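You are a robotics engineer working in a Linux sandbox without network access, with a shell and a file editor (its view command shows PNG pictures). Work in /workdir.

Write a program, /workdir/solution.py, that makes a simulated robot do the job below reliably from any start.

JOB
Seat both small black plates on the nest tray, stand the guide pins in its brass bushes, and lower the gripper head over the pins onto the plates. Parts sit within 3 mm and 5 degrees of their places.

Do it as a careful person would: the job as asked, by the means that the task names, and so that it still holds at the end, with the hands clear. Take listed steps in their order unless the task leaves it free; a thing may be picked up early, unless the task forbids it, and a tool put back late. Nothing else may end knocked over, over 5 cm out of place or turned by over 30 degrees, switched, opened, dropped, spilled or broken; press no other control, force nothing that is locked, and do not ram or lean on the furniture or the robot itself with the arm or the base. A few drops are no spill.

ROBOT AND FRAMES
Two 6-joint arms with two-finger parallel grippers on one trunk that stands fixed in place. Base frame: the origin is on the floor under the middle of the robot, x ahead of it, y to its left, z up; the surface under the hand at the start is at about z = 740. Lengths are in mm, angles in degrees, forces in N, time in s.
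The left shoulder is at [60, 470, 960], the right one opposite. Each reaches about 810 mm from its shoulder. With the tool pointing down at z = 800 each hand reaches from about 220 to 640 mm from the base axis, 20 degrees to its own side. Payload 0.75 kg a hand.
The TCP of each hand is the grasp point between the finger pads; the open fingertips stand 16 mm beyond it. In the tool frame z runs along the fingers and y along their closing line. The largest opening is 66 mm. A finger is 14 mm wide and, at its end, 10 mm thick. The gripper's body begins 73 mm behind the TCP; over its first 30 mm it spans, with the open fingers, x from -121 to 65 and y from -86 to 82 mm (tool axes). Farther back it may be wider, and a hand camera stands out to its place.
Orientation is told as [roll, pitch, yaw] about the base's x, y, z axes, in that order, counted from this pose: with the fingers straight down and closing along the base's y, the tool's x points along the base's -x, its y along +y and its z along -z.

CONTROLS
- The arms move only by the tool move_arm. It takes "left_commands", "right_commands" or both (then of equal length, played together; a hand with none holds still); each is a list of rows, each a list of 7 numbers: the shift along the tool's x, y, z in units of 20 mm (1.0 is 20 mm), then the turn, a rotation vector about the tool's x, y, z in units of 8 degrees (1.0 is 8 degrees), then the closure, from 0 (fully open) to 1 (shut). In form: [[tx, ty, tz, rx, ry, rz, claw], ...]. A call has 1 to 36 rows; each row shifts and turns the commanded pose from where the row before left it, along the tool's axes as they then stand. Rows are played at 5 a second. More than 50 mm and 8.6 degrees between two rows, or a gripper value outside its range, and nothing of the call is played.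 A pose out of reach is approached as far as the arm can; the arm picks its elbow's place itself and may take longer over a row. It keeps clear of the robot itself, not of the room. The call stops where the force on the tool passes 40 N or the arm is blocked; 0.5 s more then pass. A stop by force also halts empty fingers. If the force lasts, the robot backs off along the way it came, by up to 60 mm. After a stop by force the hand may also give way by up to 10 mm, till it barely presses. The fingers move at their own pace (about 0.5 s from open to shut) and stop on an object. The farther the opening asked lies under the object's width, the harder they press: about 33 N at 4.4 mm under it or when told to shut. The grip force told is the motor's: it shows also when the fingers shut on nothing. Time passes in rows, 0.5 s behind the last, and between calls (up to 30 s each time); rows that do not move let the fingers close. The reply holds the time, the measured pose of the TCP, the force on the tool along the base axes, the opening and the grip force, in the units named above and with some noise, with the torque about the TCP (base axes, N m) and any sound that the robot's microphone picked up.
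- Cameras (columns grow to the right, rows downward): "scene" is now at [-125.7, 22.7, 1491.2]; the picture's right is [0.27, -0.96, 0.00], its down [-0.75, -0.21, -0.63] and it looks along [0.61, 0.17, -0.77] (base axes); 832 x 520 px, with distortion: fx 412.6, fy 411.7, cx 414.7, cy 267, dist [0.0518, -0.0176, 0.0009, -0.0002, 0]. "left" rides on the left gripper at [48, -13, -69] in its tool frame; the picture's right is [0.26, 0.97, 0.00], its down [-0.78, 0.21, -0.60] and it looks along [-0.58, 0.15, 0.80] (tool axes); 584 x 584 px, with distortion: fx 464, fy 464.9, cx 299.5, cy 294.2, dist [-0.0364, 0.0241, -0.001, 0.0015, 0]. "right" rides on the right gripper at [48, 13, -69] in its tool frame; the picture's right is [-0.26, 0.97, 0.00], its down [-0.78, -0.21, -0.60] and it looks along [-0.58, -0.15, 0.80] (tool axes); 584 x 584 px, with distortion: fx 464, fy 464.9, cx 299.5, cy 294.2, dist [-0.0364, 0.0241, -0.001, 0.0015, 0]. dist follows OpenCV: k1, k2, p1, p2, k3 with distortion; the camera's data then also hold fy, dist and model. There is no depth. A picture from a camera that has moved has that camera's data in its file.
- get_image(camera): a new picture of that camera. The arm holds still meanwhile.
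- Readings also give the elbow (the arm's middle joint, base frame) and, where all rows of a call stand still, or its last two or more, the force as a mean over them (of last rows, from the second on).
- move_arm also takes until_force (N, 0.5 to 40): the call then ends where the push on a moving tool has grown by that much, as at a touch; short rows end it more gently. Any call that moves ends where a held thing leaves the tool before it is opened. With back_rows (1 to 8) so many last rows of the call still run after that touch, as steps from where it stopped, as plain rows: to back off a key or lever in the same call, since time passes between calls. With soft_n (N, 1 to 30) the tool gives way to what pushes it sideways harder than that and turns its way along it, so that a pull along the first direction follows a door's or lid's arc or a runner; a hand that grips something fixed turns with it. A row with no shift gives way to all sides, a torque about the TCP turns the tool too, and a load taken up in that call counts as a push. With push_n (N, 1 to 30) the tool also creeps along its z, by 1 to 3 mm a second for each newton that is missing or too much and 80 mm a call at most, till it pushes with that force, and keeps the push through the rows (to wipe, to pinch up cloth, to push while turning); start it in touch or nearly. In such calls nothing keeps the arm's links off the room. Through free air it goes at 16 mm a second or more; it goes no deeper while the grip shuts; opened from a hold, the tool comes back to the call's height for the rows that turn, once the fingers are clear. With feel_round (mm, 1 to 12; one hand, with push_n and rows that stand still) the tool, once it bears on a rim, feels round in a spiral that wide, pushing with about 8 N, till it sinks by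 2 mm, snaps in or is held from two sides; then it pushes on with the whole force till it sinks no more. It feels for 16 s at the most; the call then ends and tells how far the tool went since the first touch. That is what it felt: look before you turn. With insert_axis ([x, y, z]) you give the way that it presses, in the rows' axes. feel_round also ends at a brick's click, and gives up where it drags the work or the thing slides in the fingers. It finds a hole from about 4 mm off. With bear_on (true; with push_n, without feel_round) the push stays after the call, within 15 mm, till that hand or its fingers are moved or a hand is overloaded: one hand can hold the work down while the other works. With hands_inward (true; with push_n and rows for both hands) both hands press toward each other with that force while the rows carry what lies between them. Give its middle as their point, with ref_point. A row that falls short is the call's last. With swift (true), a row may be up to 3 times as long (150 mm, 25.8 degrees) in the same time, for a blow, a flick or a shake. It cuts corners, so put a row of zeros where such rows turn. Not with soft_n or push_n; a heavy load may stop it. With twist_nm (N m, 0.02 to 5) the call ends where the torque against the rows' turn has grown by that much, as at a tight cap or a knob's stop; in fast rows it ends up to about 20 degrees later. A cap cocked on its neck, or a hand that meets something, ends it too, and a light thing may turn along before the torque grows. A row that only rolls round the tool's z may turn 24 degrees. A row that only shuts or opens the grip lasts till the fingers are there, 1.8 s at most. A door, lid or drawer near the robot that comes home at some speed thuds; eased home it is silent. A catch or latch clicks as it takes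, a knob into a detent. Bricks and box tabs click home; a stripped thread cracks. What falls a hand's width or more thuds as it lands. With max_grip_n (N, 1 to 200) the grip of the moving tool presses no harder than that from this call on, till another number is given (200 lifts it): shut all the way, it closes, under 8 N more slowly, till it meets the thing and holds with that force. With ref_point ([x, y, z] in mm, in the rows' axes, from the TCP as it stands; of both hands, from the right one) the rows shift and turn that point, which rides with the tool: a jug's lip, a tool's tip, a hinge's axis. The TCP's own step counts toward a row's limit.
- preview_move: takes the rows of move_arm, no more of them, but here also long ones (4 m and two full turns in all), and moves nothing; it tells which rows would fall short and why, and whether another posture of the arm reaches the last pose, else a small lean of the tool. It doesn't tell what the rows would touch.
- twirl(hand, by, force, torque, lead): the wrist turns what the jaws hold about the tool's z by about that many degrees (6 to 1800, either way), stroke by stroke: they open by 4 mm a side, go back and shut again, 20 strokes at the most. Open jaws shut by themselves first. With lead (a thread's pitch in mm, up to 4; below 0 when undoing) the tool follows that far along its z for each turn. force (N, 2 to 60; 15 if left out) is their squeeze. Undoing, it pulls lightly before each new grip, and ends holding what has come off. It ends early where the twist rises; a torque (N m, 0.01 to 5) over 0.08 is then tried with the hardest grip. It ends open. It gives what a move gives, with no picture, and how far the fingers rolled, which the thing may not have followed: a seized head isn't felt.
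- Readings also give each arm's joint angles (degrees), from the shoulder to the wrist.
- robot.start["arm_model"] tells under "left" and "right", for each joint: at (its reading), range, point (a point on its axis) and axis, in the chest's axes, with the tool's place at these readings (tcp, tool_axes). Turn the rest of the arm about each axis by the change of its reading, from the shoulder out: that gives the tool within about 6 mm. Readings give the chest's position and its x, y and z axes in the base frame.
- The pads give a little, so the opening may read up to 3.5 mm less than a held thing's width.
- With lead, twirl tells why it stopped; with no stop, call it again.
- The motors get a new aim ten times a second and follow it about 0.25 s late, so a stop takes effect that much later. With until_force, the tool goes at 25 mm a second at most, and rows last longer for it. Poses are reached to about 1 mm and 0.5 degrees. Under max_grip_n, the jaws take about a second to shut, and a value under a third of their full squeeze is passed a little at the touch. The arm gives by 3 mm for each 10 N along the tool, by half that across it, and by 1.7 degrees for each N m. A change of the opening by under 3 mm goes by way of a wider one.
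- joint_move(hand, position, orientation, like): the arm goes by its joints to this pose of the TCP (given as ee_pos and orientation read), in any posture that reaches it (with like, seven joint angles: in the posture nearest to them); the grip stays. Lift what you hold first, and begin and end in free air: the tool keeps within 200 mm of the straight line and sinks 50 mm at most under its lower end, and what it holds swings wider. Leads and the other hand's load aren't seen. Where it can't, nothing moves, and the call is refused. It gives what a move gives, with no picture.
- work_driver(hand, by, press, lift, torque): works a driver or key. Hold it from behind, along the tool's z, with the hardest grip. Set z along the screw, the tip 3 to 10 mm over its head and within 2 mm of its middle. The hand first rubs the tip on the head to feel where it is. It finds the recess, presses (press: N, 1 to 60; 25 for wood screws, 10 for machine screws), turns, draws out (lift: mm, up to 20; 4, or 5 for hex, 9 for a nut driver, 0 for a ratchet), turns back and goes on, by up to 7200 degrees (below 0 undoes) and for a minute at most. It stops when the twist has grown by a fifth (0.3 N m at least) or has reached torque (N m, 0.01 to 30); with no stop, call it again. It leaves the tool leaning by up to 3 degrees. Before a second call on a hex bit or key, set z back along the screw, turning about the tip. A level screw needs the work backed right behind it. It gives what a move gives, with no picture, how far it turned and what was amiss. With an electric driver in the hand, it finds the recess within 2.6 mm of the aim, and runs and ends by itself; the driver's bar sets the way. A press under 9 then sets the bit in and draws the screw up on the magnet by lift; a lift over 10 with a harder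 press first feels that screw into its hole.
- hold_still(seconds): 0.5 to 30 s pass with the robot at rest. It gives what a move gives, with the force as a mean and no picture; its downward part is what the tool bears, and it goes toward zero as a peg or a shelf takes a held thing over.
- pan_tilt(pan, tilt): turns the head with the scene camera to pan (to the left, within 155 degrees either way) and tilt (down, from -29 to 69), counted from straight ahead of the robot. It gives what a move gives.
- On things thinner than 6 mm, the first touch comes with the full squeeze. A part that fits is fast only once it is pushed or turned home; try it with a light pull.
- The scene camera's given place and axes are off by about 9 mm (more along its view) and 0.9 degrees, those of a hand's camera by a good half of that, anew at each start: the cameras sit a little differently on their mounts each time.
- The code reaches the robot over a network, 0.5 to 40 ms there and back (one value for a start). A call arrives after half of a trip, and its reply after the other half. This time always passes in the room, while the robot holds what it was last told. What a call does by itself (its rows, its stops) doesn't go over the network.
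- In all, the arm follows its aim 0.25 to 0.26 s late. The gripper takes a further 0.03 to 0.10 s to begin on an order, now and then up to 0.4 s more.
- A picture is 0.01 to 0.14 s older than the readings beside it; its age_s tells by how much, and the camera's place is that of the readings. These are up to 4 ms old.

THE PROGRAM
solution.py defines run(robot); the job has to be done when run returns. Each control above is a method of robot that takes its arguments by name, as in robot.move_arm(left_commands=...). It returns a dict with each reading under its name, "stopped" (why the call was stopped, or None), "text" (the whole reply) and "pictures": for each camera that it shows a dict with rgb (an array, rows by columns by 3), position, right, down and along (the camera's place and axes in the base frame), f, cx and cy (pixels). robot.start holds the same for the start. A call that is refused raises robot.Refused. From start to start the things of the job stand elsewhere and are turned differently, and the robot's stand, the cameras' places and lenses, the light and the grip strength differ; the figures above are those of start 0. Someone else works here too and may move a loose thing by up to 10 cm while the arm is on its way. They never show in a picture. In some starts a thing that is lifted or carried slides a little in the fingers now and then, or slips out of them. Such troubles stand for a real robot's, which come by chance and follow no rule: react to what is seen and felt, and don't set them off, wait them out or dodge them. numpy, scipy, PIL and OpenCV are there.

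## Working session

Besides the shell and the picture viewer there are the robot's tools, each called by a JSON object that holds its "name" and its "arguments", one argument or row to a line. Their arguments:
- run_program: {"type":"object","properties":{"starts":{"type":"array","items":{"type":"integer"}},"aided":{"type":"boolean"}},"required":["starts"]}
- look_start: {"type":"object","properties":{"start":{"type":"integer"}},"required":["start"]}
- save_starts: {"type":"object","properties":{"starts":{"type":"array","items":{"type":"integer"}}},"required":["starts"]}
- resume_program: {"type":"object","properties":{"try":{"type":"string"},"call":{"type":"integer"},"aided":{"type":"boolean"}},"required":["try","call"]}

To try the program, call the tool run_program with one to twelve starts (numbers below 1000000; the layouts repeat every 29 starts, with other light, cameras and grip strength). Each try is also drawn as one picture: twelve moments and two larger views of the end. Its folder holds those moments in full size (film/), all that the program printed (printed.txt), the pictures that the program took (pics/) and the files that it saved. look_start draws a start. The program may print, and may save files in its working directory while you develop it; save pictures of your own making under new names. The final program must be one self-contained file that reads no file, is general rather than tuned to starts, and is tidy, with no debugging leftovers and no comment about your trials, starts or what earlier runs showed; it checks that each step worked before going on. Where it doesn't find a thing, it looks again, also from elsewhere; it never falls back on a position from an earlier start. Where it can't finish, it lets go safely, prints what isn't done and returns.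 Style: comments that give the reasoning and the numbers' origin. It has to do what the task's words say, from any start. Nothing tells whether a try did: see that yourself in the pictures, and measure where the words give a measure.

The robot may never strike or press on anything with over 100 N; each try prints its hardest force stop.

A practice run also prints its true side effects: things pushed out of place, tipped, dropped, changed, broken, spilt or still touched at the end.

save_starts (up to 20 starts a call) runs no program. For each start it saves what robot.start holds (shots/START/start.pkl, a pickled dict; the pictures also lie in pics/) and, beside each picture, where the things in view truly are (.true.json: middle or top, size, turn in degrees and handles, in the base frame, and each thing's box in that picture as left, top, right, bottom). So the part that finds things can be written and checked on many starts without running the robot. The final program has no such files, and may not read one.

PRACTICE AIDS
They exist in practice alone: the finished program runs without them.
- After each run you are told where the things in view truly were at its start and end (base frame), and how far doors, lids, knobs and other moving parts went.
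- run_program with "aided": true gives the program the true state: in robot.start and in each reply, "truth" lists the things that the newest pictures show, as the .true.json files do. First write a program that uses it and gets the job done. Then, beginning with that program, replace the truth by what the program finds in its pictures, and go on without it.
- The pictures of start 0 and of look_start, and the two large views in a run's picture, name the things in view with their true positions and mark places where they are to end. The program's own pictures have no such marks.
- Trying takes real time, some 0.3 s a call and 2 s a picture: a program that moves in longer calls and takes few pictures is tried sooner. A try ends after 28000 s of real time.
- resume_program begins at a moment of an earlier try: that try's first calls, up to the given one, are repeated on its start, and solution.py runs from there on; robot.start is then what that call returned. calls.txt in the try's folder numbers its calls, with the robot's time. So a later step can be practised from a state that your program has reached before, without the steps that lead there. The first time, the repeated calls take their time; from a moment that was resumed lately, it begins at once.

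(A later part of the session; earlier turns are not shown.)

```bash
cd /workdir && cat src/50_job.py
```

```text
# ---------------------------------------------------------------- picking up and putting down

# How far over its place a part is lined up: just clear of the boss, the bush or the pins' tops.
# The head is lined up once more before it lands, as it has 3 mm of play on the pins.
ENTRY = {PLATE: (7.0,), PIN: (26.0,), HEAD: (42.0, 6.0)}
# How much higher it arrives, since it may have slid down in the fingers on the way.
SPARE = {PLATE: 12.0, PIN: PIN_SLIDE - 3, HEAD: 22.0}
# How far it may be from its place when it is let go, and how far afterwards: sideways, in height and in tilt.
# A plate that isn't over its boss rides 1 mm high or more; a pin or the head that has entered slides on by itself.
ENTERED = {PLATE: (1.3, 0.7), PIN: (3.5, 8.0), HEAD: (1.5, 4.0)}
SEATED = {PLATE: (1.6, 1.2, 1.2), PIN: (2.8, 5.0, 3.5), HEAD: (2.4, 2.5, 2.0)}
# How far round a part that has landed on a rim feels for its place.
FEEL = {PLATE: 4.0, PIN: 9.0, HEAD: 5.0}
MOST_STEPS = 60  # the job takes ten without troubles


def sits(thing, goal):
    """Whether a part is in the place goal, whichever way round."""
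    sideways, height, tilt = SEATED[thing.shape]
    off = thing.middle - carry(goal, thing.shape.middle)
    axis, upright = (2, abs(thing.pose[2, 2])) if thing.shape is PIN else (0, thing.pose[2, 2])
    return (np.linalg.norm(off[:2]) < sideways and abs(off[2]) < height and upright > np.cos(np.radians(tilt))
            and abs(thing.pose[:3, axis] @ goal[:3, axis]) > np.cos(np.radians(4)))


def squared(T):
    """A thing's pose in the tool frame, turned about the TCP till it lies flat against the pads."""
    across = max([*T[:3, :3].T, *-T[:3, :3].T], key=lambda axis: axis[1])
    return turn(unit(np.cross(across, (0, 1, 0))) * angle(across, np.array([0, 1, 0]))) @ T


class Job(Cell):
    """Brings the parts to their places."""

    def __init__(self, robot):
        super().__init__(robot)
        self.busy, self.plan, self.stuck = self.arms["left"], None, 0
        self.tried, self.shunned = [], []  # tool poses of all picks so far, and of those that led to trouble

    def goals(self, shape):
        return [self.tray.pose @ place for place in PLACES[shape]]

    def placed(self, thing):
        return any(sits(thing, goal) for goal in self.goals(thing.shape))

    def vacant(self, shape):
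        return [goal for goal in self.goals(shape) if not any(sits(thing, goal) for thing in self.of(shape))]

    def in_the_way(self, thing, T):
        """A part that would lie on the thing, or in it, at the pose T; else None."""
        points = carry(T, thing.shape.cloud)
        for other in [other for shape in PLACES for other in self.of(shape) if other is not thing]:
            if not self.placed(other):
                top = Relief([other]).under(points, 0)
                if (top > np.maximum(points[:, 2].max() + 3, TABLE + 1)).any() or (
                        T is not thing.pose and (top > np.maximum(points[:, 2] + 3, TABLE + 1)).any()):
                    return other
            elif other.shape is HEAD and np.linalg.norm(points.mean(0) - self.tray.middle) < 110:
                return other
        return None

    def choose(self, shape):
        """The next thing to take for this step of the job, and the stance for it. Sets the plan."""
        loose, goals = [thing for thing in self.of(shape) if not self.placed(thing)], self.vacant(shape)
        if not loose:
            raise GiveUp("a %s can't be found" % shape.name)
        snap(self)  # DEV
        plans = {(thing, i): Plan(shape, goal, self.arms.values(), self.others(thing), self.tray)
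                 for thing in loose for i, goal in enumerate(goals)}
        blocked = {(thing, i): self.in_the_way(thing, thing.pose) or self.in_the_way(thing, goals[i]) for thing, i in plans}
        costs = {move: min(plan.pick(move[0].pose, regrip=False)[0], 3 * REGRIP) for move, plan in plans.items()}

        def urgency(move):
            """Pair things and places for the least cost in all. The harder goes first, while the tray is free to regrip on."""
            rest = sum(cost for other, cost in costs.items() if other[0] is not move[0] and other[1] != move[1])
            return round(costs[move] + rest, 3), -costs[move]

        for thing, i in sorted([move for move in plans if not blocked[move]], key=urgency):
            self.plan = plans[thing, i]
            cost, pick = self.plan.pick(thing.pose, self.shunned)
            note('PLAN', shape.name, i, cost, pick and (pick.arm.side, round(pick.grip.width), round(angle((pick.pose @ pick.grip.pose)[:3, 2], -UP)), pick.opening))  # DEV
            if pick:
                return thing, pick
        for thing in filter(None, blocked.values()):
            self.plan = Plan(thing.shape, self.goals(thing.shape)[0], self.arms.values(), self.others(thing), self.tray)
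            self.plan.direct = False
            pick = self.plan.pick(thing.pose, self.shunned)[1]
            note('CLEAR', thing.shape.name, bool(pick))  # DEV
            if pick:
                return thing, pick
        for thing in loose:  # it may have been seen wrongly, so seek it anew
            self.things.remove(thing)
            self.look_round(self.nearest_arm(thing.middle), thing.middle)
        self.stuck += 1
        raise (GiveUp if self.stuck > 2 else Mishap)("no hand can bring the %s to its place" % shape.name)

    def in_block(self, pin, view):
        """A pin that stands in the block, placed by the block's edges, as it mirrors what is round it; else None."""
        for block, hole in itertools.product(self.of(BLOCK), HOLES):
            if pin.shape is PIN and np.linalg.norm(carry(block.pose @ hole, PIN.middle) - pin.middle) < 10:
                seen = refine(block, [view], (12, 6, 3, 2), (2, 2, 1, 0.3, 0.3, 1), self.others(block))
                upright = pose(aimed(pin.pose, pin.pose[2, 2] * UP)[:3, :3]) @ shift(-PIN.middle)
                if seen.score > FAIR_SCORE[BLOCK]:
                    return Thing(PIN, shift(carry(seen.pose @ hole, PIN.middle)) @ upright, seen.score)
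        return None

    def sight(self, arm, thing, T):
        """The thing as the hand sees it near the pose T. That also makes up for the arm's error in this posture."""
        view = self.picture(arm)
        seen = self.in_block(Thing(thing.shape, T), view) or either_way_up(
            Thing(thing.shape, T), [view], (16, 8, 4, 2), (3, 3, 1.5, 1.5, 1.5, 3), self.others(thing))
        keep('hover', view, [seen]); note('hover', thing.shape.name, seen.score, seen.support, 'moved', seen.middle - carry(T, thing.shape.middle), truth(thing.shape.name, seen.middle))  # DEV
        if seen.score < FAIR_SCORE[thing.shape]:
            self.things.remove(thing)
            self.doubted.append(thing)
            raise Mishap("the %s is no longer where it was" % thing.shape.name)
        return seen

    def pick(self, thing, stance):
        """Take a thing up, unless it turns out to lie otherwise than the stance was made for."""
        arm, grip, shape = stance.arm, stance.grip, thing.shape
        self.busy = arm
        self.tried.append(stance.pose @ grip.pose)
        arm.open(stance.opening)
        self.travel(arm, stance.pose @ grip.pose @ shift(0, 0, -grip.approach))
        seen = self.sight(arm, thing, stance.pose)
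        tool = seen.pose @ grip.pose
        if gap(tool, stance.pose @ grip.pose)[0] > 6:
            thing.pose = grounded(seen).pose
            return
        near = tool @ shift(0, 0, -grip.overlap)
        arm.line(near)
        arm.settle(near, tolerance=1.2, tries=4)
        if arm.sink(tool) and (arm.tool[2, 3] > tool[2, 3] + 1 or np.linalg.norm(arm.miss(arm.q, tool, (0, 0, 0))) > 1.5):
            arm.correct(tool, (0, 0, 0), until_force=TOUCH)
        note('down', arm.miss(arm.q, tool, (0, 0, 0)) / MISS_WEIGHTS, arm.force)  # DEV
        try:
            if not astray(seen, self.others(thing)):  # whose gleam the fingers shade
                seen = self.sight(arm, thing, seen.pose)  # someone may have moved it meanwhile
            off = arm.tool[:3, 3] - (seen.pose @ grip.pose)[:3, 3]
            if np.linalg.norm(off) < 7 and off[2] < 3.5:
                arm.open(0)
            note('shut', arm.width, off, arm.force)  # DEV
            if not (5 if grip.rough else grip.width - 4) < arm.width < grip.width + 2.5:
                raise Mishap("the fingers didn't get hold of the %s" % shape.name)
        except Mishap:
            arm.open(stance.opening)
            arm.withdraw(grip.approach)
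            raise
        self.things.remove(thing)
        arm.load, arm.holding = Thing(shape, inverse(arm.tool) @ seen.pose), arm.width
        arm.load.pose[1, 3] -= (arm.load.pose @ grip.pose)[1, 3]  # the pads have brought it to their middle
        height = arm.tool[2, 3]
        note('moment', '%.3f' % arm.moment(arm.q, arm.load))  # DEV
        if arm.moment(arm.q, arm.load) > SURE_MOMENT + 0.03:
            for up in (0, LIFT, 1.6 * LIFT):
                arm.lift(height + up)
                if self.haul(arm, stance):
                    return
        arm.lift(height + (1.5 if shape is PIN else 1) * LIFT)

    def haul(self, arm, stance):
        """Draw a load that is too far out for the shoulder in along the bench, and let go. Returns whether there was a way."""
        self.check_load(arm)
        way = Ways(arm, self.relief()).haul()
        if way:
            aside, begin, end = way
            note('HAUL', aside[0] - arm.q[0], begin[:3, 3] - arm.tool[:3, 3], end[:3, 3] - begin[:3, 3], '%.3f' % arm.moment(arm.solve(end, slack=8), arm.load))  # DEV
            if not (arm.swing(aside, step=20) and arm.line(begin, step=5) and arm.line(end, step=5)):
                raise Mishap("the %s caught on something" % arm.load.shape.name)
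            note('hauled', arm.miss(arm.q, end, (0, 0, 0)) / MISS_WEIGHTS, arm.force)  # DEV
            self.check_load(arm)
            self.release(arm, Stance(arm, stance.grip, levelled(Thing(arm.load.shape, arm.tool @ arm.load.pose)), stance.opening, 0))
        return bool(way)

    def check_load(self, arm):
        """Measure how the load lies in the fingers, as it may have slid. Returns the view."""
        view = self.picture(arm)
        if arm.lost():
            raise Mishap("the %s slipped out of the fingers" % arm.load.shape.name)
        own = view.at(arm.mount)
        own.uncover()
        hand, shape = [Thing(fingers(arm.width)[0], np.eye(4))], arm.load.shape

        # A pin's edges are too faint to overrule the pose that it was gripped in, or to show a slide along its axis.
        def fitted(T):
            spread = (1, 0.5, 1, 0.5, 1.5, 0.5) if shape is PIN else (4, 0.8, 4, 1.5, 5, 1.5)
            return refine(Thing(shape, T), [own], (24, 12, 6, 3), spread, hand)

        seen = fitted(arm.load.pose)
        first = seen.score  # DEV
        if shape is not PIN and seen.score < max(arm.load.score - 0.06, FAIR_SCORE[shape] + 0.1):
            down = unit(arm.tool[2, :3] * (-1, 0, -1))
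            guesses = [shift(slide * down) @ shift(0, 0, 8) @ turn(0, tilt, 0) @ shift(0, 0, -8) @ T
                       for T in (arm.load.pose, squared(arm.load.pose)) for tilt in (0, 10, -10, 22, -22, 36, -36)
                       for slide in ((0, 6) if shape is PLATE else (0, 8, 16, 26, 38))]
            best = max(map(fitted, guesses), key=lambda thing: thing.score)
            seen = best if best.score > seen.score + 0.04 else seen
        keep('held', own, [seen]); note('held', first, seen.score, seen.support, 'w', arm.width, numbers(seen.pose @ inverse(arm.load.pose)), carry(arm.tool, seen.middle), truth(seen.shape.name, carry(arm.tool, seen.middle)))  # DEV
        arm.load = seen
        return view

    def deliver(self, arm):
        """Carry the load to its goal or to a spot for a new grip, as it now lies in the fingers."""
        self.check_load(arm)
        shape = arm.load.shape
        rough = shape is not PIN and (arm.load.score < FAIR_SCORE[shape] or gap(arm.load.pose, squared(arm.load.pose))[1] > 5)
        stance = self.plan.put((arm, Grip(shape, inverse(arm.load.pose), arm.width + 2, rough=rough)), drops=(0, 4))
        if stance is None:
            self.set_down(arm)
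            raise Mishap("the %s couldn't be brought to its place as it was held" % shape.name)
        note('PUT', stance.final, stance.cost, stance.opening, carry(stance.pose, shape.middle) - self.tray.pose[:3, 3])  # DEV
        heights = ENTRY[shape] if stance.final else (8.0,)
        above = shift((heights[0] + SPARE[shape]) * UP) @ stance.pose @ stance.grip.pose
        self.travel(arm, above)
        for _ in range(3):
            view = self.check_load(arm)
            if max(gap(arm.load.pose @ stance.grip.pose, np.eye(4))) > 5:
                return
            goal = self.tray_error(view, [Thing(shape, arm.tool @ arm.load.pose)]) @ stance.pose
            if shape is PIN and stance.final:
                self.gauge(arm, goal)
            if self.lower(arm, goal, heights, stance.final):
                return self.release(arm, stance)
            arm.lift(above[2, 3])
        self.plan.direct = False
        raise Mishap("the %s doesn't go in" % shape.name)

    def tray_error(self, view, also=()):
        """What turns a true pose near the tray into the one at which this view has it."""
        tray = refine(self.tray, [view], (12, 6, 3, 2), (1.5, 1.5, 1.5, 0.3, 0.3, 0.3), self.things + list(also))
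        keep('tray', view, [tray, *also]); note('tray', tray.score, tray.support, numbers(inverse(self.tray.pose) @ tray.pose))  # DEV
        return tray.pose @ inverse(self.tray.pose) if tray.score > 0.6 and tray.support > 50 else np.eye(4)

    def gauge(self, arm, goal):
        """Find out how far a pin has slid, by setting its foot on the tray's base beside the bush."""
        tool = goal @ inverse(arm.load.pose)
        inward = 5 * unit((self.tray.middle - goal[:3, 3]) * (1, 1, 0))  # to the middle of the free part
        aside = min((shift(inward + x * self.tray.pose[:3, 0]) @ tool for x in (-35, 35)),
                    key=lambda T: np.linalg.norm(T[:3, 3] - SHOULDER[arm.side]))
        arm.line(shift((arm.tool[2, 3] - tool[2, 3]) * UP) @ aside, step=10)
        arm.feel(1)
        slide = arm.tool[2, 3] - tool[2, 3]
        arm.load.pose = shift(-slide * arm.tool[2, :3]) @ arm.load.pose
        note('gauge', slide, arm.miss(arm.q, aside, (0, 0, 0)) / MISS_WEIGHTS, arm.force)  # DEV
        arm.lift(arm.tool[2, 3] + ENTRY[PIN][0] + 6)

    def lower(self, arm, goal, heights, final):
        """Let the load down onto a pose, lining it up at these heights. Returns whether it has got there."""
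        shape, tool = arm.load.shape, goal @ inverse(arm.load.pose)
        ends = carry(arm.load.pose, [(0, 0, 0), (0, 0, PIN_LENGTH if shape is PIN else 0)])
        foot = min(ends, key=lambda end: carry(tool, end)[2])
        sideways, height = ENTERED[shape] if final else (np.inf, 8.0)
        arm.line(shift(heights[0] * UP) @ tool, step=10)
        for begin, end in [*zip(heights, heights[1:])] + [(heights[-1], -3.0)] * 3:
            arm.settle(shift(begin * UP) @ tool, foot)
            note('near', arm.miss(arm.q, tool, foot) / MISS_WEIGHTS, arm.force)  # DEV
            if not (final and shape is PIN):  # a firm touch would lever a pin over in the fingers
                arm.sink(shift(end * UP) @ tool, foot)
            off = carry(arm.tool, foot) - carry(tool, foot)
            aside, enough = np.linalg.norm(off[:2]), end + 6 if end > 0 else height
            note('down', arm.miss(arm.q, tool, foot) / MISS_WEIGHTS, arm.force)  # DEV
            if final and off[2] > enough and aside < sideways and not arm.lost():  # in line, yet on a rim
                arm.feel(FEEL[shape])
                off = carry(arm.tool, foot) - carry(tool, foot)
                aside = np.linalg.norm(off[:2]) - FEEL[shape] / 2
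                note('FELT', arm.miss(arm.q, tool, foot) / MISS_WEIGHTS, arm.force)  # DEV
            if arm.lost() or off[2] > enough and (aside < sideways or end > 0):
                return False
            if end < 0 and aside < sideways:
                return True
        return False

    def release(self, arm, stance):
        """Let go, back away, and see where the thing has come to rest."""
        shape = arm.load.shape
        arm.open(stance.opening)
        arm.load = None
        self.things.append(Thing(shape, stance.pose))
        arm.withdraw(stance.grip.approach)
        view = self.picture(arm)
        thing, view = self.things[-1], view.at(inverse(self.tray_error(view)) @ view.camera)
        seen = refit(thing, [view], (16, 8, 4, 2), (2, 2, 3, 1.5, 1.5, 3), self.others(thing))
        keep('after', view, [seen]); note('after', seen.score, seen.support, seen.middle - thing.middle, 'tilt', angle(seen.pose[:3, 2], stance.pose[:3, 2]), sits(seen, stance.pose), truth(shape.name, seen.middle))  # DEV
        if not (stance.final and sits(seen, stance.pose)):
            thing.pose = grounded(seen).pose
        if seen.score < FAIR_SCORE[shape]:
            raise Mishap("the %s isn't where it was put" % shape.name)

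    def set_down(self, arm):
        """Put the load down just as it is held: on the nearest free part of the bench, or else where it is."""
        relief = self.relief()
        low = shift(0, 0, TABLE - carry(arm.tool, arm.cloud)[:, 2].min()) @ arm.tool
        spots = [shift(*(spot - low[:3, 3])[:2]) @ low for spot in self.tray.middle + lattice((-30, -260, 0), (260, 160, 0), 20)]
        for T in sorted(spots, key=lambda T: gap(T, low)[0]):
            if relief.clearance(carry(T, arm.cloud), 20) > -0.5 and all(arm.solve(shift(z * UP) @ T) is not None for z in (0, 30)):
                with contextlib.suppress(Mishap):
                    self.travel(arm, shift(30 * UP) @ T)
                break
        path = [arm.q]  # the shoulder alone can lower the hand from any posture
        while relief.clearance(carry(arm.forward(path[-1]), arm.cloud), 0) > -3 and len(path) < 100:
            path.append(path[-1] + (0, 0.4, 0, 0, -0.4, 0))
        arm.play(path, until_force=TOUCH)
        arm.open(min(arm.width + 16, OPENING))
        arm.load = None
        arm.withdraw(60)

    def recover(self, again):
        """Get clear after a mishap and look at what it has done. If it has happened again, begin with a new grip."""
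        arm = self.busy
        arm.rest()
        if arm.lost():
            arm.load = None
        if arm.load and again:
            self.set_down(arm)
        if arm.load:
            arm.lift(arm.tool[2, 3] + 20)
        else:
            spot = arm.tool[:3, 3]
            arm.lift(spot[2] + 20)
            arm.open(OPENING)
            self.look_round(arm, spot)

    def undone(self):
        return [shape for shape in PLACES if self.vacant(shape)]

    def work(self):
        """Do the steps in their order, each time the first that isn't done, till a last look finds all in place."""
        trouble, troubles = None, collections.Counter()
        for _ in range(MOST_STEPS):
            try:
                if trouble:
                    self.recover(troubles[trouble] % 2 == 0)
                    trouble = None
                if self.busy.load:
                    self.deliver(self.busy)
                elif self.undone():
                    self.pick(*self.choose(self.undone()[0]))
                else:
                    self.busy.open(OPENING)
                    self.look_round(self.busy, self.tray.middle)
                    if not self.undone():
                        return
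            except (Mishap, self.robot.Refused) as mishap:
                print("Trouble: %s." % mishap)
                note('MISHAP', str(mishap))  # DEV
                trouble = str(mishap)
                troubles[trouble] += 1
                self.shunned += self.tried[-1:]
                if troubles[trouble] > 6:
                    break
        raise GiveUp("too much has gone wrong")

    def clear_away(self):
        """Set down what is still held, and take the hands out of the way."""
        if self.busy.load:
            self.set_down(self.busy)
        for arm in self.arms.values():
            self.travel(arm, PARKED[arm.side])


def run(robot):
    job = Job(robot)
    try:
        for arm in job.arms.values():
            arm.swing(arm.solve(PARKED[arm.side]))
        job.find_tray()
        job.search(job.calibrate())
        job.work()
        print("The plates are seated, the pins stand in the bushes, and the head rests on the plates.")
    except (GiveUp, Mishap, robot.Refused) as reason:
        undone = job.undone() if job.tray else PLACES
        print("Stopped because %s. Not in place: %s." % (reason, ", ".join(shape.name for shape in undone)))
    try:
        if job.tray:
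            job.clear_away()
    except (Mishap, robot.Refused) as reason:
        print("The hands aren't parked: %s." % reason)
```

```bash
cd /workdir && cat src/18_hand.py src/19_linkage.py src/20_arm.py
```

```text
# ---------------------------------------------------------------- the hand, in the tool frame

OPENING = 66.0
FINGERTIP = 16.0
PAD = 7.5  # half a pad's width, from touching the bench with the hand leaning either way
THICKNESS = 10.0  # of a finger's end, from the task


def finger_section(z, width, side):
    """A finger's corners at one z. It is a wedge, measured in the hand cameras' pictures."""
    back = FINGERTIP - max(z, -40.0)
    return [(x, side * (width / 2 + y), z) for x in (-1.4 - 0.36 * back, 8.4 + 0.22 * back)
            for y in (0.0, 1.9 + 0.45 * back)]


def fingers(width):
    """The two fingers, with the edges that stand out against the bench in the hand's own pictures."""
    solids, edges = [], []
    for side in (1, -1):
        solids.append(Solid([c for z in (FINGERTIP, -40, -73) for c in finger_section(z, width, side)]))
        y, z = width / 2 - 0.15, FINGERTIP - 0.4
        edges += [segment((8.4, side * y, z), (-1.4, side * y, z), 10),
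                  segment((-1.4, side * y, z), (-12.2, side * (y + 3), z - 30), 25),
                  segment((8.4, side * (y + 1.9), z), (12.2, side * (y + 10.9), z - 20), 20)]
    return Shape("fingers", solids, edges), Shape("fingers' edges", [Solid(np.eye(4)[:, :3])], edges)


@functools.lru_cache
def finger_points(width):
    """Points all over both fingers, on their pads, and on the lobes at their roots."""
    sections = np.array([finger_section(z, width, side) for side in (1, -1) for z in (16, 13, 10, *range(6, -73, -6))])
    lobes = [lattice((34, side * width / 2, -62), (34, side * (width / 2 + 26), -38), 13) for side in (1, -1)]
    pads = [lattice((-PAD, side * width / 2, 4), (PAD, side * (width / 2 + THICKNESS), FINGERTIP), 5) for side in (1, -1)]
    return np.vstack([(sections + np.roll(sections, k, 1)).reshape(-1, 3) / 2 for k in range(3)] + lobes + pads)


# Within the spans that the task gives: the rail, the bracket on one side of it, the camera
# on the other, and the wrist behind them.
HAND_BOXES = [((-26, -86, -112), (26, 86, -73)), ((-121, -32, -150), (-26, 32, -95)),
              ((26, -28, -92), (67, 28, -58)), ((-40, -40, -235), (40, 40, -112))]
HAND_POINTS = np.vstack([lattice(low, high, 18) for low, high in HAND_BOXES])


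def camera_mount(side):
    """The hand camera, as given in the task."""
    s = 1 if side == "left" else -1
    axes = [[0.256 * s, -0.7758, -0.5768], [0.9667, 0.2055 * s, 0.1527 * s], [0.0, -0.5966, 0.8025]]
    return pose(Rotation.from_matrix(axes).as_matrix(), (48, -13 * s, -69))


# ---------------------------------------------------------------- an arm's kinematics
# Lengths and joint ranges are those of robot.start["arm_model"].

SHOULDER = {"left": np.array([60.0, 470.0, 960.0]), "right": np.array([60.0, -470.0, 960.0])}
UPPER_ARM, FOREARM, HAND = np.array([60.0, 0.0, 300.0]), 300.0, 199.7
# The ranges less a margin. The elbow is straight at 11 degrees and the wrist at 0: near these
# a small step of the tool takes a large one of the joints.
JOINT_MIN = np.array([-170, -100, 26, -120, 14, -170])
JOINT_MAX = np.array([170, 68, 168, 120, 122, 170])
# The mass (kg) that the upper arm, the forearm and the hand each carry at their end, for an arm of this build.
CARRIED = np.array([2.08, 1.21, 0.41])
# The shoulder holds any load, but raises only so much moment (kg m): briskly, surely if slowly, and at best.
EASY_MOMENT, SURE_MOMENT, MOST_MOMENT = 1.05, 1.12, 1.2


class Linkage:
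    """An arm and its camera as they truly are: as given, but for errors that differ at each start."""
    # The usual size of these errors: the shoulder's pose, the joints' zeros, the camera's mount.
    ERRORS = np.array([6, 2.5, 1.5, 0.25, 0.45, 0.01, 0.7, 0.5, 0.5, 2.5, 2.5, 2.5, 3, 3, 7, 0.4, 0.4, 0.4])

    def __init__(self, side):
        self.side = side
        # The arms mirror each other, so the joints that turn about a link count the other way on the left.
        self.sense = np.array([-1, 1, 1, -1, 1, -1]) if side == "left" else np.ones(6)
        self.given_mount = camera_mount(side)
        self.tune(np.zeros(18))

    def tune(self, errors):
        self.errors = errors
        self.base = shift(SHOULDER[self.side]) @ nudge(errors[:6])
        self.offsets = errors[6:12]
        self.mount = self.given_mount @ nudge(errors[12:])

    def links(self, q):
        """Elbow, wrist and tool pose at the true joint angles q."""
        a = np.radians(q) * self.sense
        R = self.base[:3, :3] @ about_z(a[0]) @ about_y(a[1])
        elbow = self.base[:3, 3] + R @ UPPER_ARM
        R = R @ about_y(a[2])
        wrist = elbow + FOREARM * R[:, 2]
        R = R @ about_z(a[3]) @ about_y(a[4]) @ about_z(a[5])
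        return elbow, wrist, pose(R, wrist + HAND * R[:, 2])

    def forward(self, q):
        return self.links(q)[2]

    def moment(self, q, load):
        """What the arm and its load (a thing in the tool frame, or None) weigh on the shoulder."""
        elbow, wrist, tool = self.links(q)
        links = np.diff([self.base[:3, 3], elbow, wrist, tool[:3, 3]], axis=0)
        lever = CARRIED @ links + (WEIGHTS[load.shape] * (carry(tool, load.middle) - self.base[:3, 3]) if load else 0)
        return lever[:2] @ unit((links[0] + links[1])[:2]) / 1000

    def eye(self, reading):
        """The camera's pose at these joint readings."""
        return self.forward(reading + self.offsets) @ self.mount

    def solve(self, T, slack=0.0):
        """True joint angles, elbow up, for a tool pose; None where it is out of comfortable reach."""
        x, y, z = ((T[:3, 3] - HAND * T[:3, 2] - self.base[:3, 3]) @ self.base[:3, :3]).tolist()
        d, upper, kink = math.hypot(x, y, z), math.hypot(*UPPER_ARM), math.atan2(UPPER_ARM[0], UPPER_ARM[2])
        if not 50 < d < upper + FOREARM:
            return None
        waist = math.atan2(y, x)
        shoulder = math.acos(z / d) - math.acos((upper ** 2 + d ** 2 - FOREARM ** 2) / (2 * upper * d)) - kink
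        elbow = math.pi + kink - math.acos((upper ** 2 + FOREARM ** 2 - d ** 2) / (2 * upper * FOREARM))
        M = (self.base[:3, :3] @ about_z(waist) @ about_y(shoulder + elbow)).T @ T[:3, :3]
        wrist = math.atan2(M[1, 2], M[0, 2]), math.acos(min(max(M[2, 2], -1), 1)), math.atan2(M[2, 1], -M[2, 0])
        q = np.degrees([waist, shoulder, elbow, *wrist]) * self.sense
        inside = (q - self.offsets >= JOINT_MIN - slack) & (q - self.offsets <= JOINT_MAX + slack)
        return q if inside.all() else None


# ---------------------------------------------------------------- moving an arm

# How far the arm's weight drags the shoulder and elbow below their aim.
SAG = np.array([0.0, 0.6, 0.35, 0.0, 0.0, 0.0])
# What a miss counts: sideways in full, height and tilt little, as things are set down by feel,
# and a degree of yaw what it makes at the head's bushes.
MISS_WEIGHTS = np.array([1.0, 1.0, 0.3, 0.6, 0.6, 1.5])
TOUCH = 10.0  # N: over what friction mostly puts into the force reading during a short move


class Arm(Linkage):
    """One arm, moved in true poses."""

    def __init__(self, robot, side):
        super().__init__(side)
        self.robot, self.given = robot, Linkage(side)
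        self.wound = np.zeros(6)  # how far each joint's aim is ahead of it, within the dead band
        self.claw = 0.0
        self.load = None  # what the hand holds, with its pose in the tool frame
        self.holding = 0.0  # the opening when it was gripped
        self.take(robot.start)

    def take(self, reply):
        self.reply = reply
        # The third of the seven joints is fixed. The angles are less noisy than the pose reading.
        self.reading = np.delete(np.array(reply[self.side + "_joint angles"], float), 2)
        self.width = reply[self.side + "_gripper_width"]
        self.force = np.array(reply[self.side + "_force"], float)
        return reply

    @property
    def q(self):
        return self.reading + self.offsets

    @property
    def tool(self):
        return self.forward(self.q)

    @property
    def cloud(self):
        """Points on the hand and its load."""
        return np.vstack([HAND_POINTS, finger_points(self.width)] + ([self.load.cloud] if self.load else []))

    def lost(self):
        """Whether the fingers have shut on the place of what they held."""
        return self.load is not None and self.width < min(self.holding - 4, 6)

    def dead_band(self, q):
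        """Half the play that friction gives each joint, from stepping the arm to and fro.

        The shoulder's grows with the load on it, and so with the hand's distance.
        """
        distance = np.linalg.norm((self.forward(q)[:3, 3] - SHOULDER[self.side])[:2])
        return np.array([0.12, 0.22 + 0.00105 * distance, 0.42, 0.1, 0.1, 0.1])

    def rest(self):
        """Wait till the joints stand still."""
        for _ in range(8):
            before = self.reading
            self.take(self.robot.hold_still(seconds=0.5))
            if np.abs(self.reading - before).max() < 0.15:
                return

    def send(self, rows, **options):
        return self.take(self.robot.move_arm(**{self.side + "_commands": rows}, **options))

    def play(self, path, rest=1, **options):
        """Run through true joint angles. Each joint is aimed a dead band ahead, so that it follows.

        Rows count from the commanded pose, which is never told, so they are built as steps from
        where the arm is read to be. Returns False if the move was stopped.
        """
        begin = last = self.q
        aim, rows = self.given.forward(self.reading + self.wound - SAG), []
        for q in path:
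            band, shoulder = self.dead_band(q), (last + self.wound)[1]
            self.wound = np.clip(self.wound + 15 * (q - last), -band, band)
            goal = self.given.forward(q - self.offsets + self.wound - SAG)
            step = numbers(inverse(aim) @ goal)
            rise = (shoulder - (q + self.wound)[1]) / 0.4 if self.moment(last, self.load) > EASY_MOMENT else 0
            parts = int(max(np.linalg.norm(step[:3]) / 48, np.linalg.norm(step[3:]) / 8.4, rise)) + 1
            for i in range(parts):
                row = numbers(inverse(nudge(step * i / parts)) @ nudge(step * (i + 1) / parts))
                rows.append([*map(float, row / [20, 20, 20, 8, 8, 8]), self.claw])
            last, aim = q, goal
        rows += [[0.0] * 6 + [self.claw]] * rest
        for first in range(0, len(rows), 36):
            if self.send(rows[first:first + 36], **options)["stopped"]:
                self.wound = np.zeros(6)
                return False
        if np.abs(last - begin).max() < 3:
            self.wound = np.clip(self.wound + last - self.q, -band, band)
        return True

    def line(self, goal, step=25.0, **options):
        """Go straight to a pose, step mm a row."""
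        here = self.tool
        spin = numbers(goal @ inverse(here))[3:]
        way = goal[:3, 3] - here[:3, 3]
        count = int(max(np.linalg.norm(way) / step, np.linalg.norm(spin) / 6)) + 1
        path = [self.solve(shift(here[:3, 3] + way * t) @ turn(spin * t) @ pose(here[:3, :3]), slack=8)
                for t in np.arange(1, count + 1) / count]
        if any(q is None for q in path):
            raise Mishap("a straight move leaves the %s arm's reach" % self.side)
        return self.play(path, **options)

    def lift(self, height):
        """Go straight up to a height. Where the shoulder is overloaded the elbow does it, and the hand tilts a little."""
        for _ in range(3):
            here, path = self.tool, [self.q]
            across = unit(np.cross(UP, here[:3, 3] - SHOULDER[self.side]))
            for z in np.linspace(here[2, 3], height, int(abs(height - here[2, 3]) / 8) + 2)[1:]:
                tilts = (self.solve(shift(*here[:2, 3], z) @ turn(across * tilt) @ pose(here[:3, :3]), slack=8)
                         for tilt in np.arange(0, 20, 0.25))
                path += itertools.islice((q for q in tilts if q is not None and self.manages(path[-1], q)), 1)
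            if height - here[2, 3] < 5 or len(path) == 1 or not self.play(path[1:]):
                return

    def withdraw(self, distance):
        """Back away along the fingers; where the reach ends, straight up."""
        here = self.tool
        way = (self.solve(here @ shift(0, 0, -back), slack=8) for back in np.arange(distance, 0, -10)[::-1])
        self.play(list(itertools.takewhile(lambda q: q is not None, way)) or [self.q])
        self.lift(here[2, 3] - distance * here[2, 2] - 5)

    def manages(self, begin, end, moment=SURE_MOMENT):
        """Whether the shoulder is strong enough for this small step."""
        return end[1] > begin[1] - 0.02 or self.moment(end, self.load) < moment

    def miss(self, q, goal, point):
        T = self.forward(q)
        return MISS_WEIGHTS * np.r_[carry(T, point) - carry(goal, point), numbers(T @ inverse(goal))[3:]]

    def correct(self, goal, point, **options):
        """One step toward a pose near by, for a point of the tool's frame.

        The big joints stick, so they are left alone when nearly right, and the wrist makes up for them.
        """
        q, want = self.q, self.solve(goal, slack=8)
        if want is None:
            raise Mishap("a place lies beyond the %s arm's reach" % self.side)
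        q = np.where(np.abs(want - q) > (0.12, 0.17, 0.22, 0, 0, 0), want, q)
        q[3:] = least_squares(lambda wrist: self.miss(np.r_[q[:3], wrist], goal, point), q[3:], max_nfev=4).x
        return self.play([q], **options)

    def settle(self, goal, point=(0, 0, 0), tolerance=0.8, tries=8):
        """Take out what friction left over."""
        for _ in range(tries):
            if np.linalg.norm(self.miss(self.q, goal, point)) < tolerance or not self.correct(goal, point):
                return

    def sink(self, goal, point=(0, 0, 0)):
        """Go down to a pose, or till something is in the way. Returns whether it has got there, or nearly.

        Friction too can stop the hand, so it tries harder as long as that brings it on.
        """
        for force in (TOUCH, 1.5 * TOUCH, 2 * TOUCH):
            before = carry(self.tool, point)[2]
            self.line(goal, step=4, until_force=force)
            height = carry(self.tool, point)[2]
            note('  sink', self.miss(self.q, goal, point) / MISS_WEIGHTS, self.force)  # DEV
            if height < carry(goal, point)[2] + 3.5:
                return True
            if self.lost() or force > TOUCH and height > before - 1:
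                break
        return False

    def feel(self, radius):
        """Press the load down lightly and feel round for its hole."""
        self.send([[0.0] * 6 + [self.claw]] * 3, push_n=5, feel_round=radius, insert_axis=(-self.tool[2, :3]).tolist())
        self.wound = np.zeros(6)

    def open(self, width, **options):
        self.claw = float(np.clip(1 - width / OPENING, 0, 1))
        self.send([[0.0] * 6 + [self.claw]] * 3, **options)

    def swing(self, q, step=40.0):
        """Go to the joint angles q, all joints together, starting and ending gently."""
        begin = self.q
        poses = [self.forward(begin + (q - begin) * t) for t in np.linspace(0, 1, 9)]
        length, turned = np.sum([gap(a, b) for a, b in zip(poses, poses[1:])], axis=0)
        count = int(max(length / step, turned / 7)) + 2
        pace = np.minimum(np.minimum(np.arange(count) + 1, count - np.arange(count)), 2.0)
        return self.play([begin + (q - begin) * t for t in np.cumsum(pace) / pace.sum()], rest=2)
```

```bash
cd /workdir && cat src/35_plan.py; cat lib.py; cat t91.py; cat lg.sh; cat sub.py
```

```text
# ---------------------------------------------------------------- choosing a grip, a hand and a way

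LIFT = 45.0  # how far a thing goes straight up: out of its hole, and over its neighbours
REGRIP = 6.0  # what it counts, beside the costs of grips and stances, to put a thing down and take it anew


class Grip:
    """A way to hold a shape: the tool's pose in its frame, the width between the pads, and a cost.

    A rough grip only serves to fetch a thing that no good one can reach.
    """

    def __init__(self, shape, T, width, cost=0.0, rough=False):
        self.shape, self.pose, self.width, self.cost, self.rough = shape, T, width, cost, rough
        self.load = Thing(shape, inverse(T))
        points = self.load.cloud
        between = (np.abs(points[:, :2]) < (20, 45)).all(1)
        self.overlap = FINGERTIP + 5 - points[between, 2].min(initial=FINGERTIP)  # back so far, the tips are clear of it
        self.approach = self.overlap + 35  # and from here the hand has a last look

    def fits(self):
        hand = np.vstack([HAND_POINTS, finger_points(self.width + 8)])
        return all(self.shape.distance(carry(self.pose @ shift(0, 0, -back), hand)) > 1.5 for back in (0, 10, 20, 30))


def tips_at(point, axes, depth=0.0):
    """The tool's pose with the middle of the fingertips at point, or by depth past it."""
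    return shift(point) @ axes @ shift(0, 0, depth - FINGERTIP)


def tips_down_to(along, height, lean, skew=0):
    """The same for a hand that leans along x, with the pads' lower corner at a height."""
    tilt = np.radians(lean)
    return tips_at((along + PAD * np.tan(tilt), 0, height + PAD * abs(np.sin(tilt))), tool_axes(skew, lean))


def askew(width, skew, overlap=2 * PAD):
    """The opening that it takes to hold something of this width at an angle, where the pads overlap it by so much."""
    return width / np.cos(np.radians(skew)) + overlap * abs(np.tan(np.radians(skew)))


def plate_grips():
    """Across the plate, down to its underside, or past that where there is room.

    Far off the hand has to lean the way that the arm points, and so may have to take a plate askew.
    A plate that is propped up by one side is taken with both fingertips down at the lower one.
    """
    for lean, along, height in itertools.product((0, 12, 24, 34, 43, -12, -24, -33, -40), range(-32, 33, 16), (0.5, -4, 2.5)):
        yield Grip(PLATE, tips_down_to(along, height, lean), 46, (lean / 25) ** 2 + (along / 20) ** 2 + max(height + 1, 0) ** 2 / 8)
    for lean, along, skew in itertools.product((24, 34, 43, -33, -40), range(-32, 33, 8), (-24, -16, -8, 8, 16, 24)):
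        cost = 4 + (lean / 25) ** 2 + (along / 20) ** 2 + (skew / 8) ** 2
        yield Grip(PLATE, tips_down_to(along, 0.5, lean, skew), askew(46, skew), cost, True)
    for lean, along, skew, roll in itertools.product((0, 24, 34, 43, -33), (-28, 0, 28), (-20, 0, 20), (-30, -20, -10, 10, 20, 30)):
        T = shift(0, 0, 4) @ turn(roll, 0, 0) @ tips_down_to(along, -3 - 23 * abs(np.sin(np.radians(roll))), lean, skew)
        yield Grip(PLATE, T, askew(46, skew), 8 + (lean / 25) ** 2 + (along / 20) ** 2 + (skew / 8) ** 2 + (roll / 10) ** 2, True)


def pin_grips():
    """From above and deep, which holds it in line. Only a pin that lies is taken at a slant by the very tips."""
    for lean, height in itertools.product((0, 12, 24, 36, -12, -24, -36), (48, 62, 76)):
        yield Grip(PIN, tips_at((0, 0, height), tool_axes(0, lean), 14), 12, (lean / 25) ** 2 + (height - 48) / 14)
    for lean in (50, 60, 70, 90, -50, -60, -70, -90):
        yield Grip(PIN, shift(0, 0, 52) @ turn(0, -90 * np.sign(lean), 0) @ tips_down_to(0, -5, lean - 90 * np.sign(lean)), 12,
                   3 + (lean / 40) ** 2)


def head_grips():
    """By its block: across the beam or, as is needed to stand it up when it lies on its side, along the beam.

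    Far off it is taken by its knob, from any side. If it lies there, the hand leans along the beam and
    takes it from knob to beam, above the hoses, or at worst by a bush or by the beam's edge.
    """
    for lean in (0, 12, 24, 34, 44, -12, -24, -34, -44):
        yield Grip(HEAD, tips_at((0, 0, GRIP_Z), tool_axes(0, lean), 12), 40, (lean / 25) ** 2)
    for lean in (0, 15, 30, 45, 52, 60, 75, 90, -15, -30, -45, -52, -60, -75, -90):
        yield Grip(HEAD, tips_at((0, 0, GRIP_Z + 7), tool_axes(90, lean), 10), 44, 1 + (lean / 40) ** 2)
    for lean in (105, 120, 130, -105, -120, -130):
        yield Grip(HEAD, tips_at((0, 0, GRIP_Z + 7), tool_axes(90, lean), 2), 44, (lean / 45) ** 2, True)
    for spin, lean in itertools.product(range(0, 180, 20), (20, 30, 40, -20, -30, -40)):
        yield Grip(HEAD, turn(0, 0, spin) @ tips_down_to(-3 * np.sign(lean), 82, lean), 34, 12 + (lean / 30) ** 2, True)
    for side, lean in itertools.product((turn(90, 0, 0), turn(-90, 0, 0)), (0, 15, 30, 38, 45, 50, -15, -30, -38, -45)):
        yield Grip(HEAD, shift(0, 0, 62.4) @ side @ tips_down_to(0, 3, lean), 57, 3 + (lean / 30) ** 2, True)
        for skew in (-24, -16, -8, 0, 8, 16, 24):
            T = shift(0, 0, 43.8) @ side @ tips_down_to(-(BUSH_Y - 5) * np.sign(lean or 1), -11, lean, skew)
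            yield Grip(HEAD, T, askew(20, skew), 25 + (lean / 30) ** 2 + (skew / 12) ** 2, True)
        for skew, height in itertools.product((-32, -24, -16, 16, 24, 32), (14, 17)):
            T = shift(0, 0, 37.8) @ side @ shift(-60 * np.sign(lean or 1), 0, height) @ tool_axes(skew, lean)
            yield Grip(HEAD, T, askew(8, skew, 34), 20 + height + (lean / 30) ** 2 + (skew / 12) ** 2, True)


GRIPS = {shape: list(filter(Grip.fits, grips))
         for shape, grips in ((PLATE, plate_grips()), (PIN, pin_grips()), (HEAD, head_grips()))}
GRIPS[PLATE] += [Grip(PLATE, FLIP @ grip.pose, grip.width, grip.cost, True) for grip in GRIPS[PLATE]]
# No hand can turn a plate over by itself. It is stood on its end, 15 degrees past upright, and topples the rest of the way.
TOPPLING = shift(-46, 0, 0) @ turn(0, -75, 0) @ shift(46, 0, 0)
# The turns that leave a shape as it is.
SYMMETRIES = {PLATE: [turn(0, 0, 0), turn(0, 0, 180)], HEAD: [turn(0, 0, 0), turn(0, 0, 180)],
              PIN: [end @ turn(0, 0, spin) for end in (np.eye(4), shift(0, 0, PIN_LENGTH) @ turn(180, 0, 0))
                    for spin in range(0, 360, 15)]}
# Room beside each finger, room beyond it to the next thing, how far the tips may be held up by what
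# the thing lies on, and what each of these choices costs.
FINGER_ROOM = [(8, 4, 1, 0.0), (6, 2, 1, 0.5), (4, 2, 3.2, 1.5), (3, 0, 3.2, 3.5), (1.5, 0, 3.2, 8.0)]


class Stance:
    """An arm that holds a thing at one pose in one grip, as it is picked up or put down."""

    def __init__(self, arm, grip, T, opening, cost):
        self.arm, self.grip, self.pose, self.opening, self.cost = arm, grip, T, opening, cost
        self.final = False  # whether the pose is the thing's place in the job


def stance(arm, grip, T, relief):
    """The stance, if the hand can come in along its fingers and go straight up from there; else None."""
    tool = T @ grip.pose
    if tool[2, 2] > -0.3:
        return None
    path = []
    for back, up in ((0, 0), (grip.approach, 0), (0, LIFT), (0, 1.5 * LIFT)):
        path.append(arm.solve(pose(tool[:3, :3], tool[:3, 3] - back * tool[:3, 2] + up * UP)))
        if path[-1] is None or np.abs(path[-1] - path[0]).max() > 50:
            return None
    for beside, margin, held_up, cost in FINGER_ROOM:
        opening = min(grip.width + 2 * beside, OPENING)
        if relief.clearance(carry(tool, finger_points(opening)), margin) > -held_up:
            break
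    else:
        return None
    body = min(relief.clearance(arm_points(arm, q, HAND_POINTS), 8) for q in path[:2])
    # A stretched arm is less exact, a straight wrist has to swing round, and no joint should be near its end.
    least, most = np.min(path, 0), np.abs(path).max(0)
    strain = [(45 - least[2]) / 10, (35 - least[4]) / 10, (most[1] - 64) / 3, (most[5] - 145) / 15, (most[3] - 50) / 30,
              (20 - body) / 12, (arm.moment(path[0], grip.load) - 1.1) / 0.08]
    return Stance(arm, grip, T, opening, cost + np.sum(np.maximum(strain, 0) ** 2)) if body > 5 else None


def stances(T, relief, holds):
    """For each hold (an arm and a grip) that works on a thing at T, its best stance."""
    best = {}
    for arm, grip in holds:
        options = [stance(arm, grip, T @ same, relief) for same in SYMMETRIES[grip.shape]]
        if any(options):
            best[arm, grip] = min(filter(None, options), key=lambda option: option.cost)
    return best


class Plan:
    """The cheapest way to bring a shape to a goal, with new grips on the way where no one grip serves both ends."""

    def __init__(self, shape, goal, arms, others, tray):
        self.shape, self.goal, self.others, self.tray = shape, goal, others, tray
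        self.relief = Relief(others, furniture(tray))
        self.holds = list(itertools.product(arms, GRIPS[shape]))
        self.direct = True  # whether the thing may go straight to the goal

    def free_spots(self):
        """Poses where the thing can be left: on the bench, or a plate also across the tray's bosses or the rest's ribs."""
        props = Relief([thing for thing in self.others if self.shape is PLATE and thing.shape in (TRAY, REST)])
        rests = {PLATE: [resting(PLATE, 4)], PIN: [resting(PIN, 6, 0, 90)],
                 HEAD: [resting(HEAD, 45.4), resting(HEAD, 20, 90), resting(HEAD, 20, -90)]}[self.shape]
        for x, y, yaw, rest in itertools.product(range(-32, 300, 32), range(-256, 161, 32), range(0, 180, 30), rests):
            T = shift(*self.tray.pose[:2, 3] + (x, y), 0) @ turn(0, 0, yaw) @ rest
            rim, points = carry(T, self.shape.points), carry(T, self.shape.cloud)
            ground = props.under(rim, 0)
            borne = rim[ground > ground.max() - 0.5] - carry(T, self.shape.middle)
            firm = ground.max() == TABLE or all((borne @ about_z(a)[:, 0]).max() > 13 for a in np.arange(0, 6.3, 0.2))
            points[:, 2] = ground.max() + np.maximum(points[:, 2] - TABLE - 10, 0)  # what overhangs does so by 10 mm
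            if firm and points[:, 0].min() > self.tray.pose[0, 3] - 85 and self.relief.clearance(points, 10) > -0.5:
                yield shift(0, 0, ground.max() - TABLE) @ T

    def spots(self):
        """The free spots, cheapest first, each after what it costs to get from there to the goal."""
        holds = [hold for hold in self.holds if not hold[1].rough][::3 if self.shape is PLATE else 1]  # enough to judge by
        onward = {hold: put.cost for hold, put in stances(self.goal, self.relief, holds).items()}
        tables = [(T, stances(T, self.relief, holds)) for T in self.free_spots()]
        for _ in range(2):
            costs = [REGRIP + gap(T, self.goal)[0] / 300
                     + min((hold[1].cost + pick.cost + onward.get(hold, np.inf) for hold, pick in table.items()), default=np.inf)
                     for T, table in tables]
            for cost, (_, table) in zip(costs, tables):
                for hold, put in table.items():
                    onward[hold] = min(onward.get(hold, np.inf), put.cost + cost)
        return sorted(((cost, T) for cost, (T, _) in zip(costs, tables) if cost < np.inf), key=lambda spot: spot[0])

    def put(self, hold, limit=np.inf, regrip=True, drops=(0,)):
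        """The best stance to put the thing down in, with the cost of all that follows; None if none is under limit.

        Where the fingertips would meet the bench first, it may be let go from a small height.
        """
        best = stances(self.goal, self.relief, [hold]).get(hold) if self.direct and not hold[1].rough else None
        if best:
            best.final, limit = True, min(limit, best.cost)
        spots = self.spots if regrip and limit > REGRIP + 1 else []
        if self.shape is PLATE and hold[1].pose[2, 2] > 0:  # it is held upside down
            spots = [(cost, T @ same @ TOPPLING) for cost, T in spots if T[2, 3] < TABLE + 1 for same in SYMMETRIES[PLATE]]
        for (cost, T), drop in itertools.product(spots, drops):
            if cost >= limit:
                break
            put = stances(shift(drop * UP) @ T, self.relief, [hold]).get(hold)
            if put and put.cost + cost + drop / 2 < limit:
                best, limit = put, put.cost + cost + drop / 2
                best.cost, best.pose = limit, shift(-drop * UP) @ put.pose
        return best if best and best.cost <= limit else None

    def pick(self, T, shunned=(), regrip=True):
        """The cost of the whole way from the pose T, and the stance to pick the thing up in, if it can be unlike the shunned.

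        Where no whole way is in sight, any stance will do: the thing can then be set down in the open.
        """
        picks = list(stances(T, self.relief, self.holds).values())
        for pick in picks:
            pick.cost += 3 * sum(max(gap(pick.pose @ pick.grip.pose, tool)) < 20 for tool in shunned)
        picks.sort(key=lambda pick: pick.grip.cost + pick.cost)
        least, best = np.inf, picks[0] if picks else None
        for further in (False, True) if regrip else (False,):
            for pick in picks:
                cost = pick.grip.cost + pick.cost
                put = self.put((pick.arm, pick.grip), least - cost, further) if cost < least else None
                if put:
                    least, best = cost + put.cost, pick
        return least, best
import glob,pickle,sys
for _f in sorted(glob.glob('/workdir/src/[0-9]*.py')): exec(compile(open(_f).read(),_f,'exec'))
np.set_printoptions(suppress=True,precision=2,linewidth=190)
def load(n): return pickle.load(open(glob.glob(f'/workdir/runs/{int(n):03d}_*/rec.pkl')[0],'rb'))
def rq(r,h): return np.delete(np.array(r[h+'_joint angles'],float),2)
def grid(T,cols,out='/workdir/v/a.png'):
    H=max(t.shape[0] for t in T);W=max(t.shape[1] for t in T)
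    T=[np.pad(t,((0,H-t.shape[0]),(0,W-t.shape[1]),(0,0))) for t in T]
    while len(T)%cols: T.append(T[0]*0)
    cv2.imwrite(out,np.vstack([np.hstack(T[i:i+cols]) for i in range(0,len(T),cols)]))
def pics(n):
    "list of (camera, shot, last reply, truth)"
    out=[];L=load(n);last=L[0][2]
    for name,k,r in L[1:]:
        if name=='get_image': out.append((k['camera'],r['pictures'][k['camera']],last,r.get('truth')))
        elif 'left_ee_pos' in r: last=r
    return out
def given(shot): return pose(Rotation.from_matrix(np.array([shot['right'],shot['down'],shot['along']]).T).as_matrix(),shot['position'])
def draw(view,things,s=1.5,crop=None,mask=False,others=True):
    im=view.rgb[...,::-1].copy()
    if mask: im[view.clear==0,2]=120
    im=cv2.resize(im,None,fx=s,fy=s,interpolation=cv2.INTER_CUBIC); A=[]
    for t in things:
        P,uv,n,off,cl=view.match(t.shape,inverse(view.camera)@t.pose,2.0,[o for o in things if o is not t] if others else ()); A+=list(uv); off=np.where(cl>0,abs(off),9).min(1)
        for p,o in zip(uv,off): cv2.circle(im,tuple(np.round(((p+.5)*s-.5)*16).astype(int)),int(12+s*3),(0,0,255) if abs(o)<1 else (255,255,0),-1,cv2.LINE_AA,4)
    if crop and len(A):
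        a=np.maximum(np.min(A,0)-crop,0)*s;b=(np.max(A,0)+crop)*s; im=im[int(a[1]):int(b[1]),int(a[0]):int(b[0])]
    return im
import os
def rundir(n):
    n=str(n); return glob.glob('/workdir/runs/%03d_start%s'%(int(n.split('.')[0]),n.split('.')[1] if '.' in n else '*'))[0]
def load(n,name='rec'):
    d=rundir(n); return pickle.loads(b''.join(open(f,'rb').read() for f in sorted(glob.glob(d+'/'+name+'.p*'))))
class Fake:
    def __init__(s,start): s.start=start
def views_of(n,cell):
    V=[]; tr={}
    for t in load(n)[0][2].get('truth',[]): tr[(t['name'],tuple(t['centre']))]=t
    for cam,shot,r,truth in pics(n):
        for t in truth or []: tr[(t['name'],tuple(t['centre']))]=t
        if cam=='scene': cell.scene=View(shot,given(shot)); continue
        v=View(shot,np.eye(4)); v.arm=cell.arms[cam]; v.reading=rq(r,cam); v.width=r[cam+'_gripper_width']; V.append(cell.aim(v))
    return V,list(tr.values())
def survey(n):
    "cell with the run's calibration, its hand views, truth"
    L=load(n); cell=Cell(Fake(L[0][2])); tp,A=pickle.load(open(rundir(n)+'/cal.pkl','rb')); cell.tray=Thing(TRAY,tp)
    for s,a in cell.arms.items(): a.tune(A[s])
    return (cell,*views_of(n,cell))
def savecal(cell,f='cal.pkl'): pickle.dump((cell.tray.pose,{s:a.errors for s,a in cell.arms.items()}),open(f,'wb'))
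SETS=['12.0']+['13.%d'%s for s in(1,9,10,12,13,20,23,24,26)]
SHAPES={s.name:s for s in (TRAY,PLATE,PIN,HEAD,BLOCK,CASE,REST,STAND)}
def state(n,call):
    "job as it was at the last snapshot up to a call"
    L=load(n); job=Job(Fake(L[0][2])); tp,A=pickle.load(open(rundir(n)+'/cal.pkl','rb'))
    for s,a in job.arms.items(): a.tune(A[s])
    c,tp,TH=[s for s in pickle.load(open(rundir(n)+'/snap.pkl','rb')) if s[0]<=call][-1]
    job.tray=Thing(TRAY,tp); job.things=[Thing(SHAPES[k],T) for k,T in TH]; return job
def note(*a):
    if os.environ.get('V'): print(*a)
def keep(*a): pass
def snap(*a): pass
def truth(*a): pass
def views_between(n,job,a,b):
    L=load(n); V=[]
    for c in range(a,b+1):
        name,k,r=L[c]
        if name=='get_image' and k['camera']!='scene':
            cam=k['camera']; v=View(r['pictures'][cam],np.eye(4)); v.arm=job.arms[cam]; v.reading=rq(L[c-1][2],cam); v.width=L[c-1][2][cam+'_gripper_width']; V.append(job.aim(v))
    return V
from ev import *
I=[]
for n,c in (('41.57',228),('41.57',352),('41.39',227)):
    job=state(n,c); R=job.relief(); im=cv2.applyColorMap(np.clip((R.height-TABLE)*3,0,255).astype('u1'),cv2.COLORMAP_VIRIDIS)
    a,b=R.cells(np.array([400,-50.])),R.cells(np.array([850,400.]))
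    im=cv2.resize(im[a[1]:b[1],a[0]:b[0]][::-1],None,fx=2,fy=2,interpolation=cv2.INTER_NEAREST); I.append(im)
job=state('41.57',352); V=views_between('41.57',job,337,352)
I+=[cv2.resize(draw(v,[],1),(450,450)) for v in V[:3]]
grid(I,3)
#!/bin/bash
# lg.sh run.start [pattern to keep]
d=$(printf "runs/%03d_start%s" ${1%.*} ${1#*.})
if [ -n "$2" ]; then grep -E "$2" $d/log.txt | cut -c1-${W:-170}; else grep -v "check\|home?\|found\|STOPPED\|tray" $d/log.txt | cut -c1-${W:-170}; fi
def sub(f,a,b,n=1):
    f='/workdir/src/'+f.replace('.py','')+'.py' if '/' not in f else f
    s=open(f).read(); assert s.count(a)>=1,(f,a); open(f,'w').write(s.replace(a,b) if n==0 else s.replace(a,b,n))
def between(f,a,b,new):
    f='/workdir/src/'+f.replace('.py','')+'.py' if '/' not in f else f
    s=open(f).read(); i=s.index(a); j=s.index(b,i) if b else len(s); open(f,'w').write(s[:i]+new+s[j:])
```

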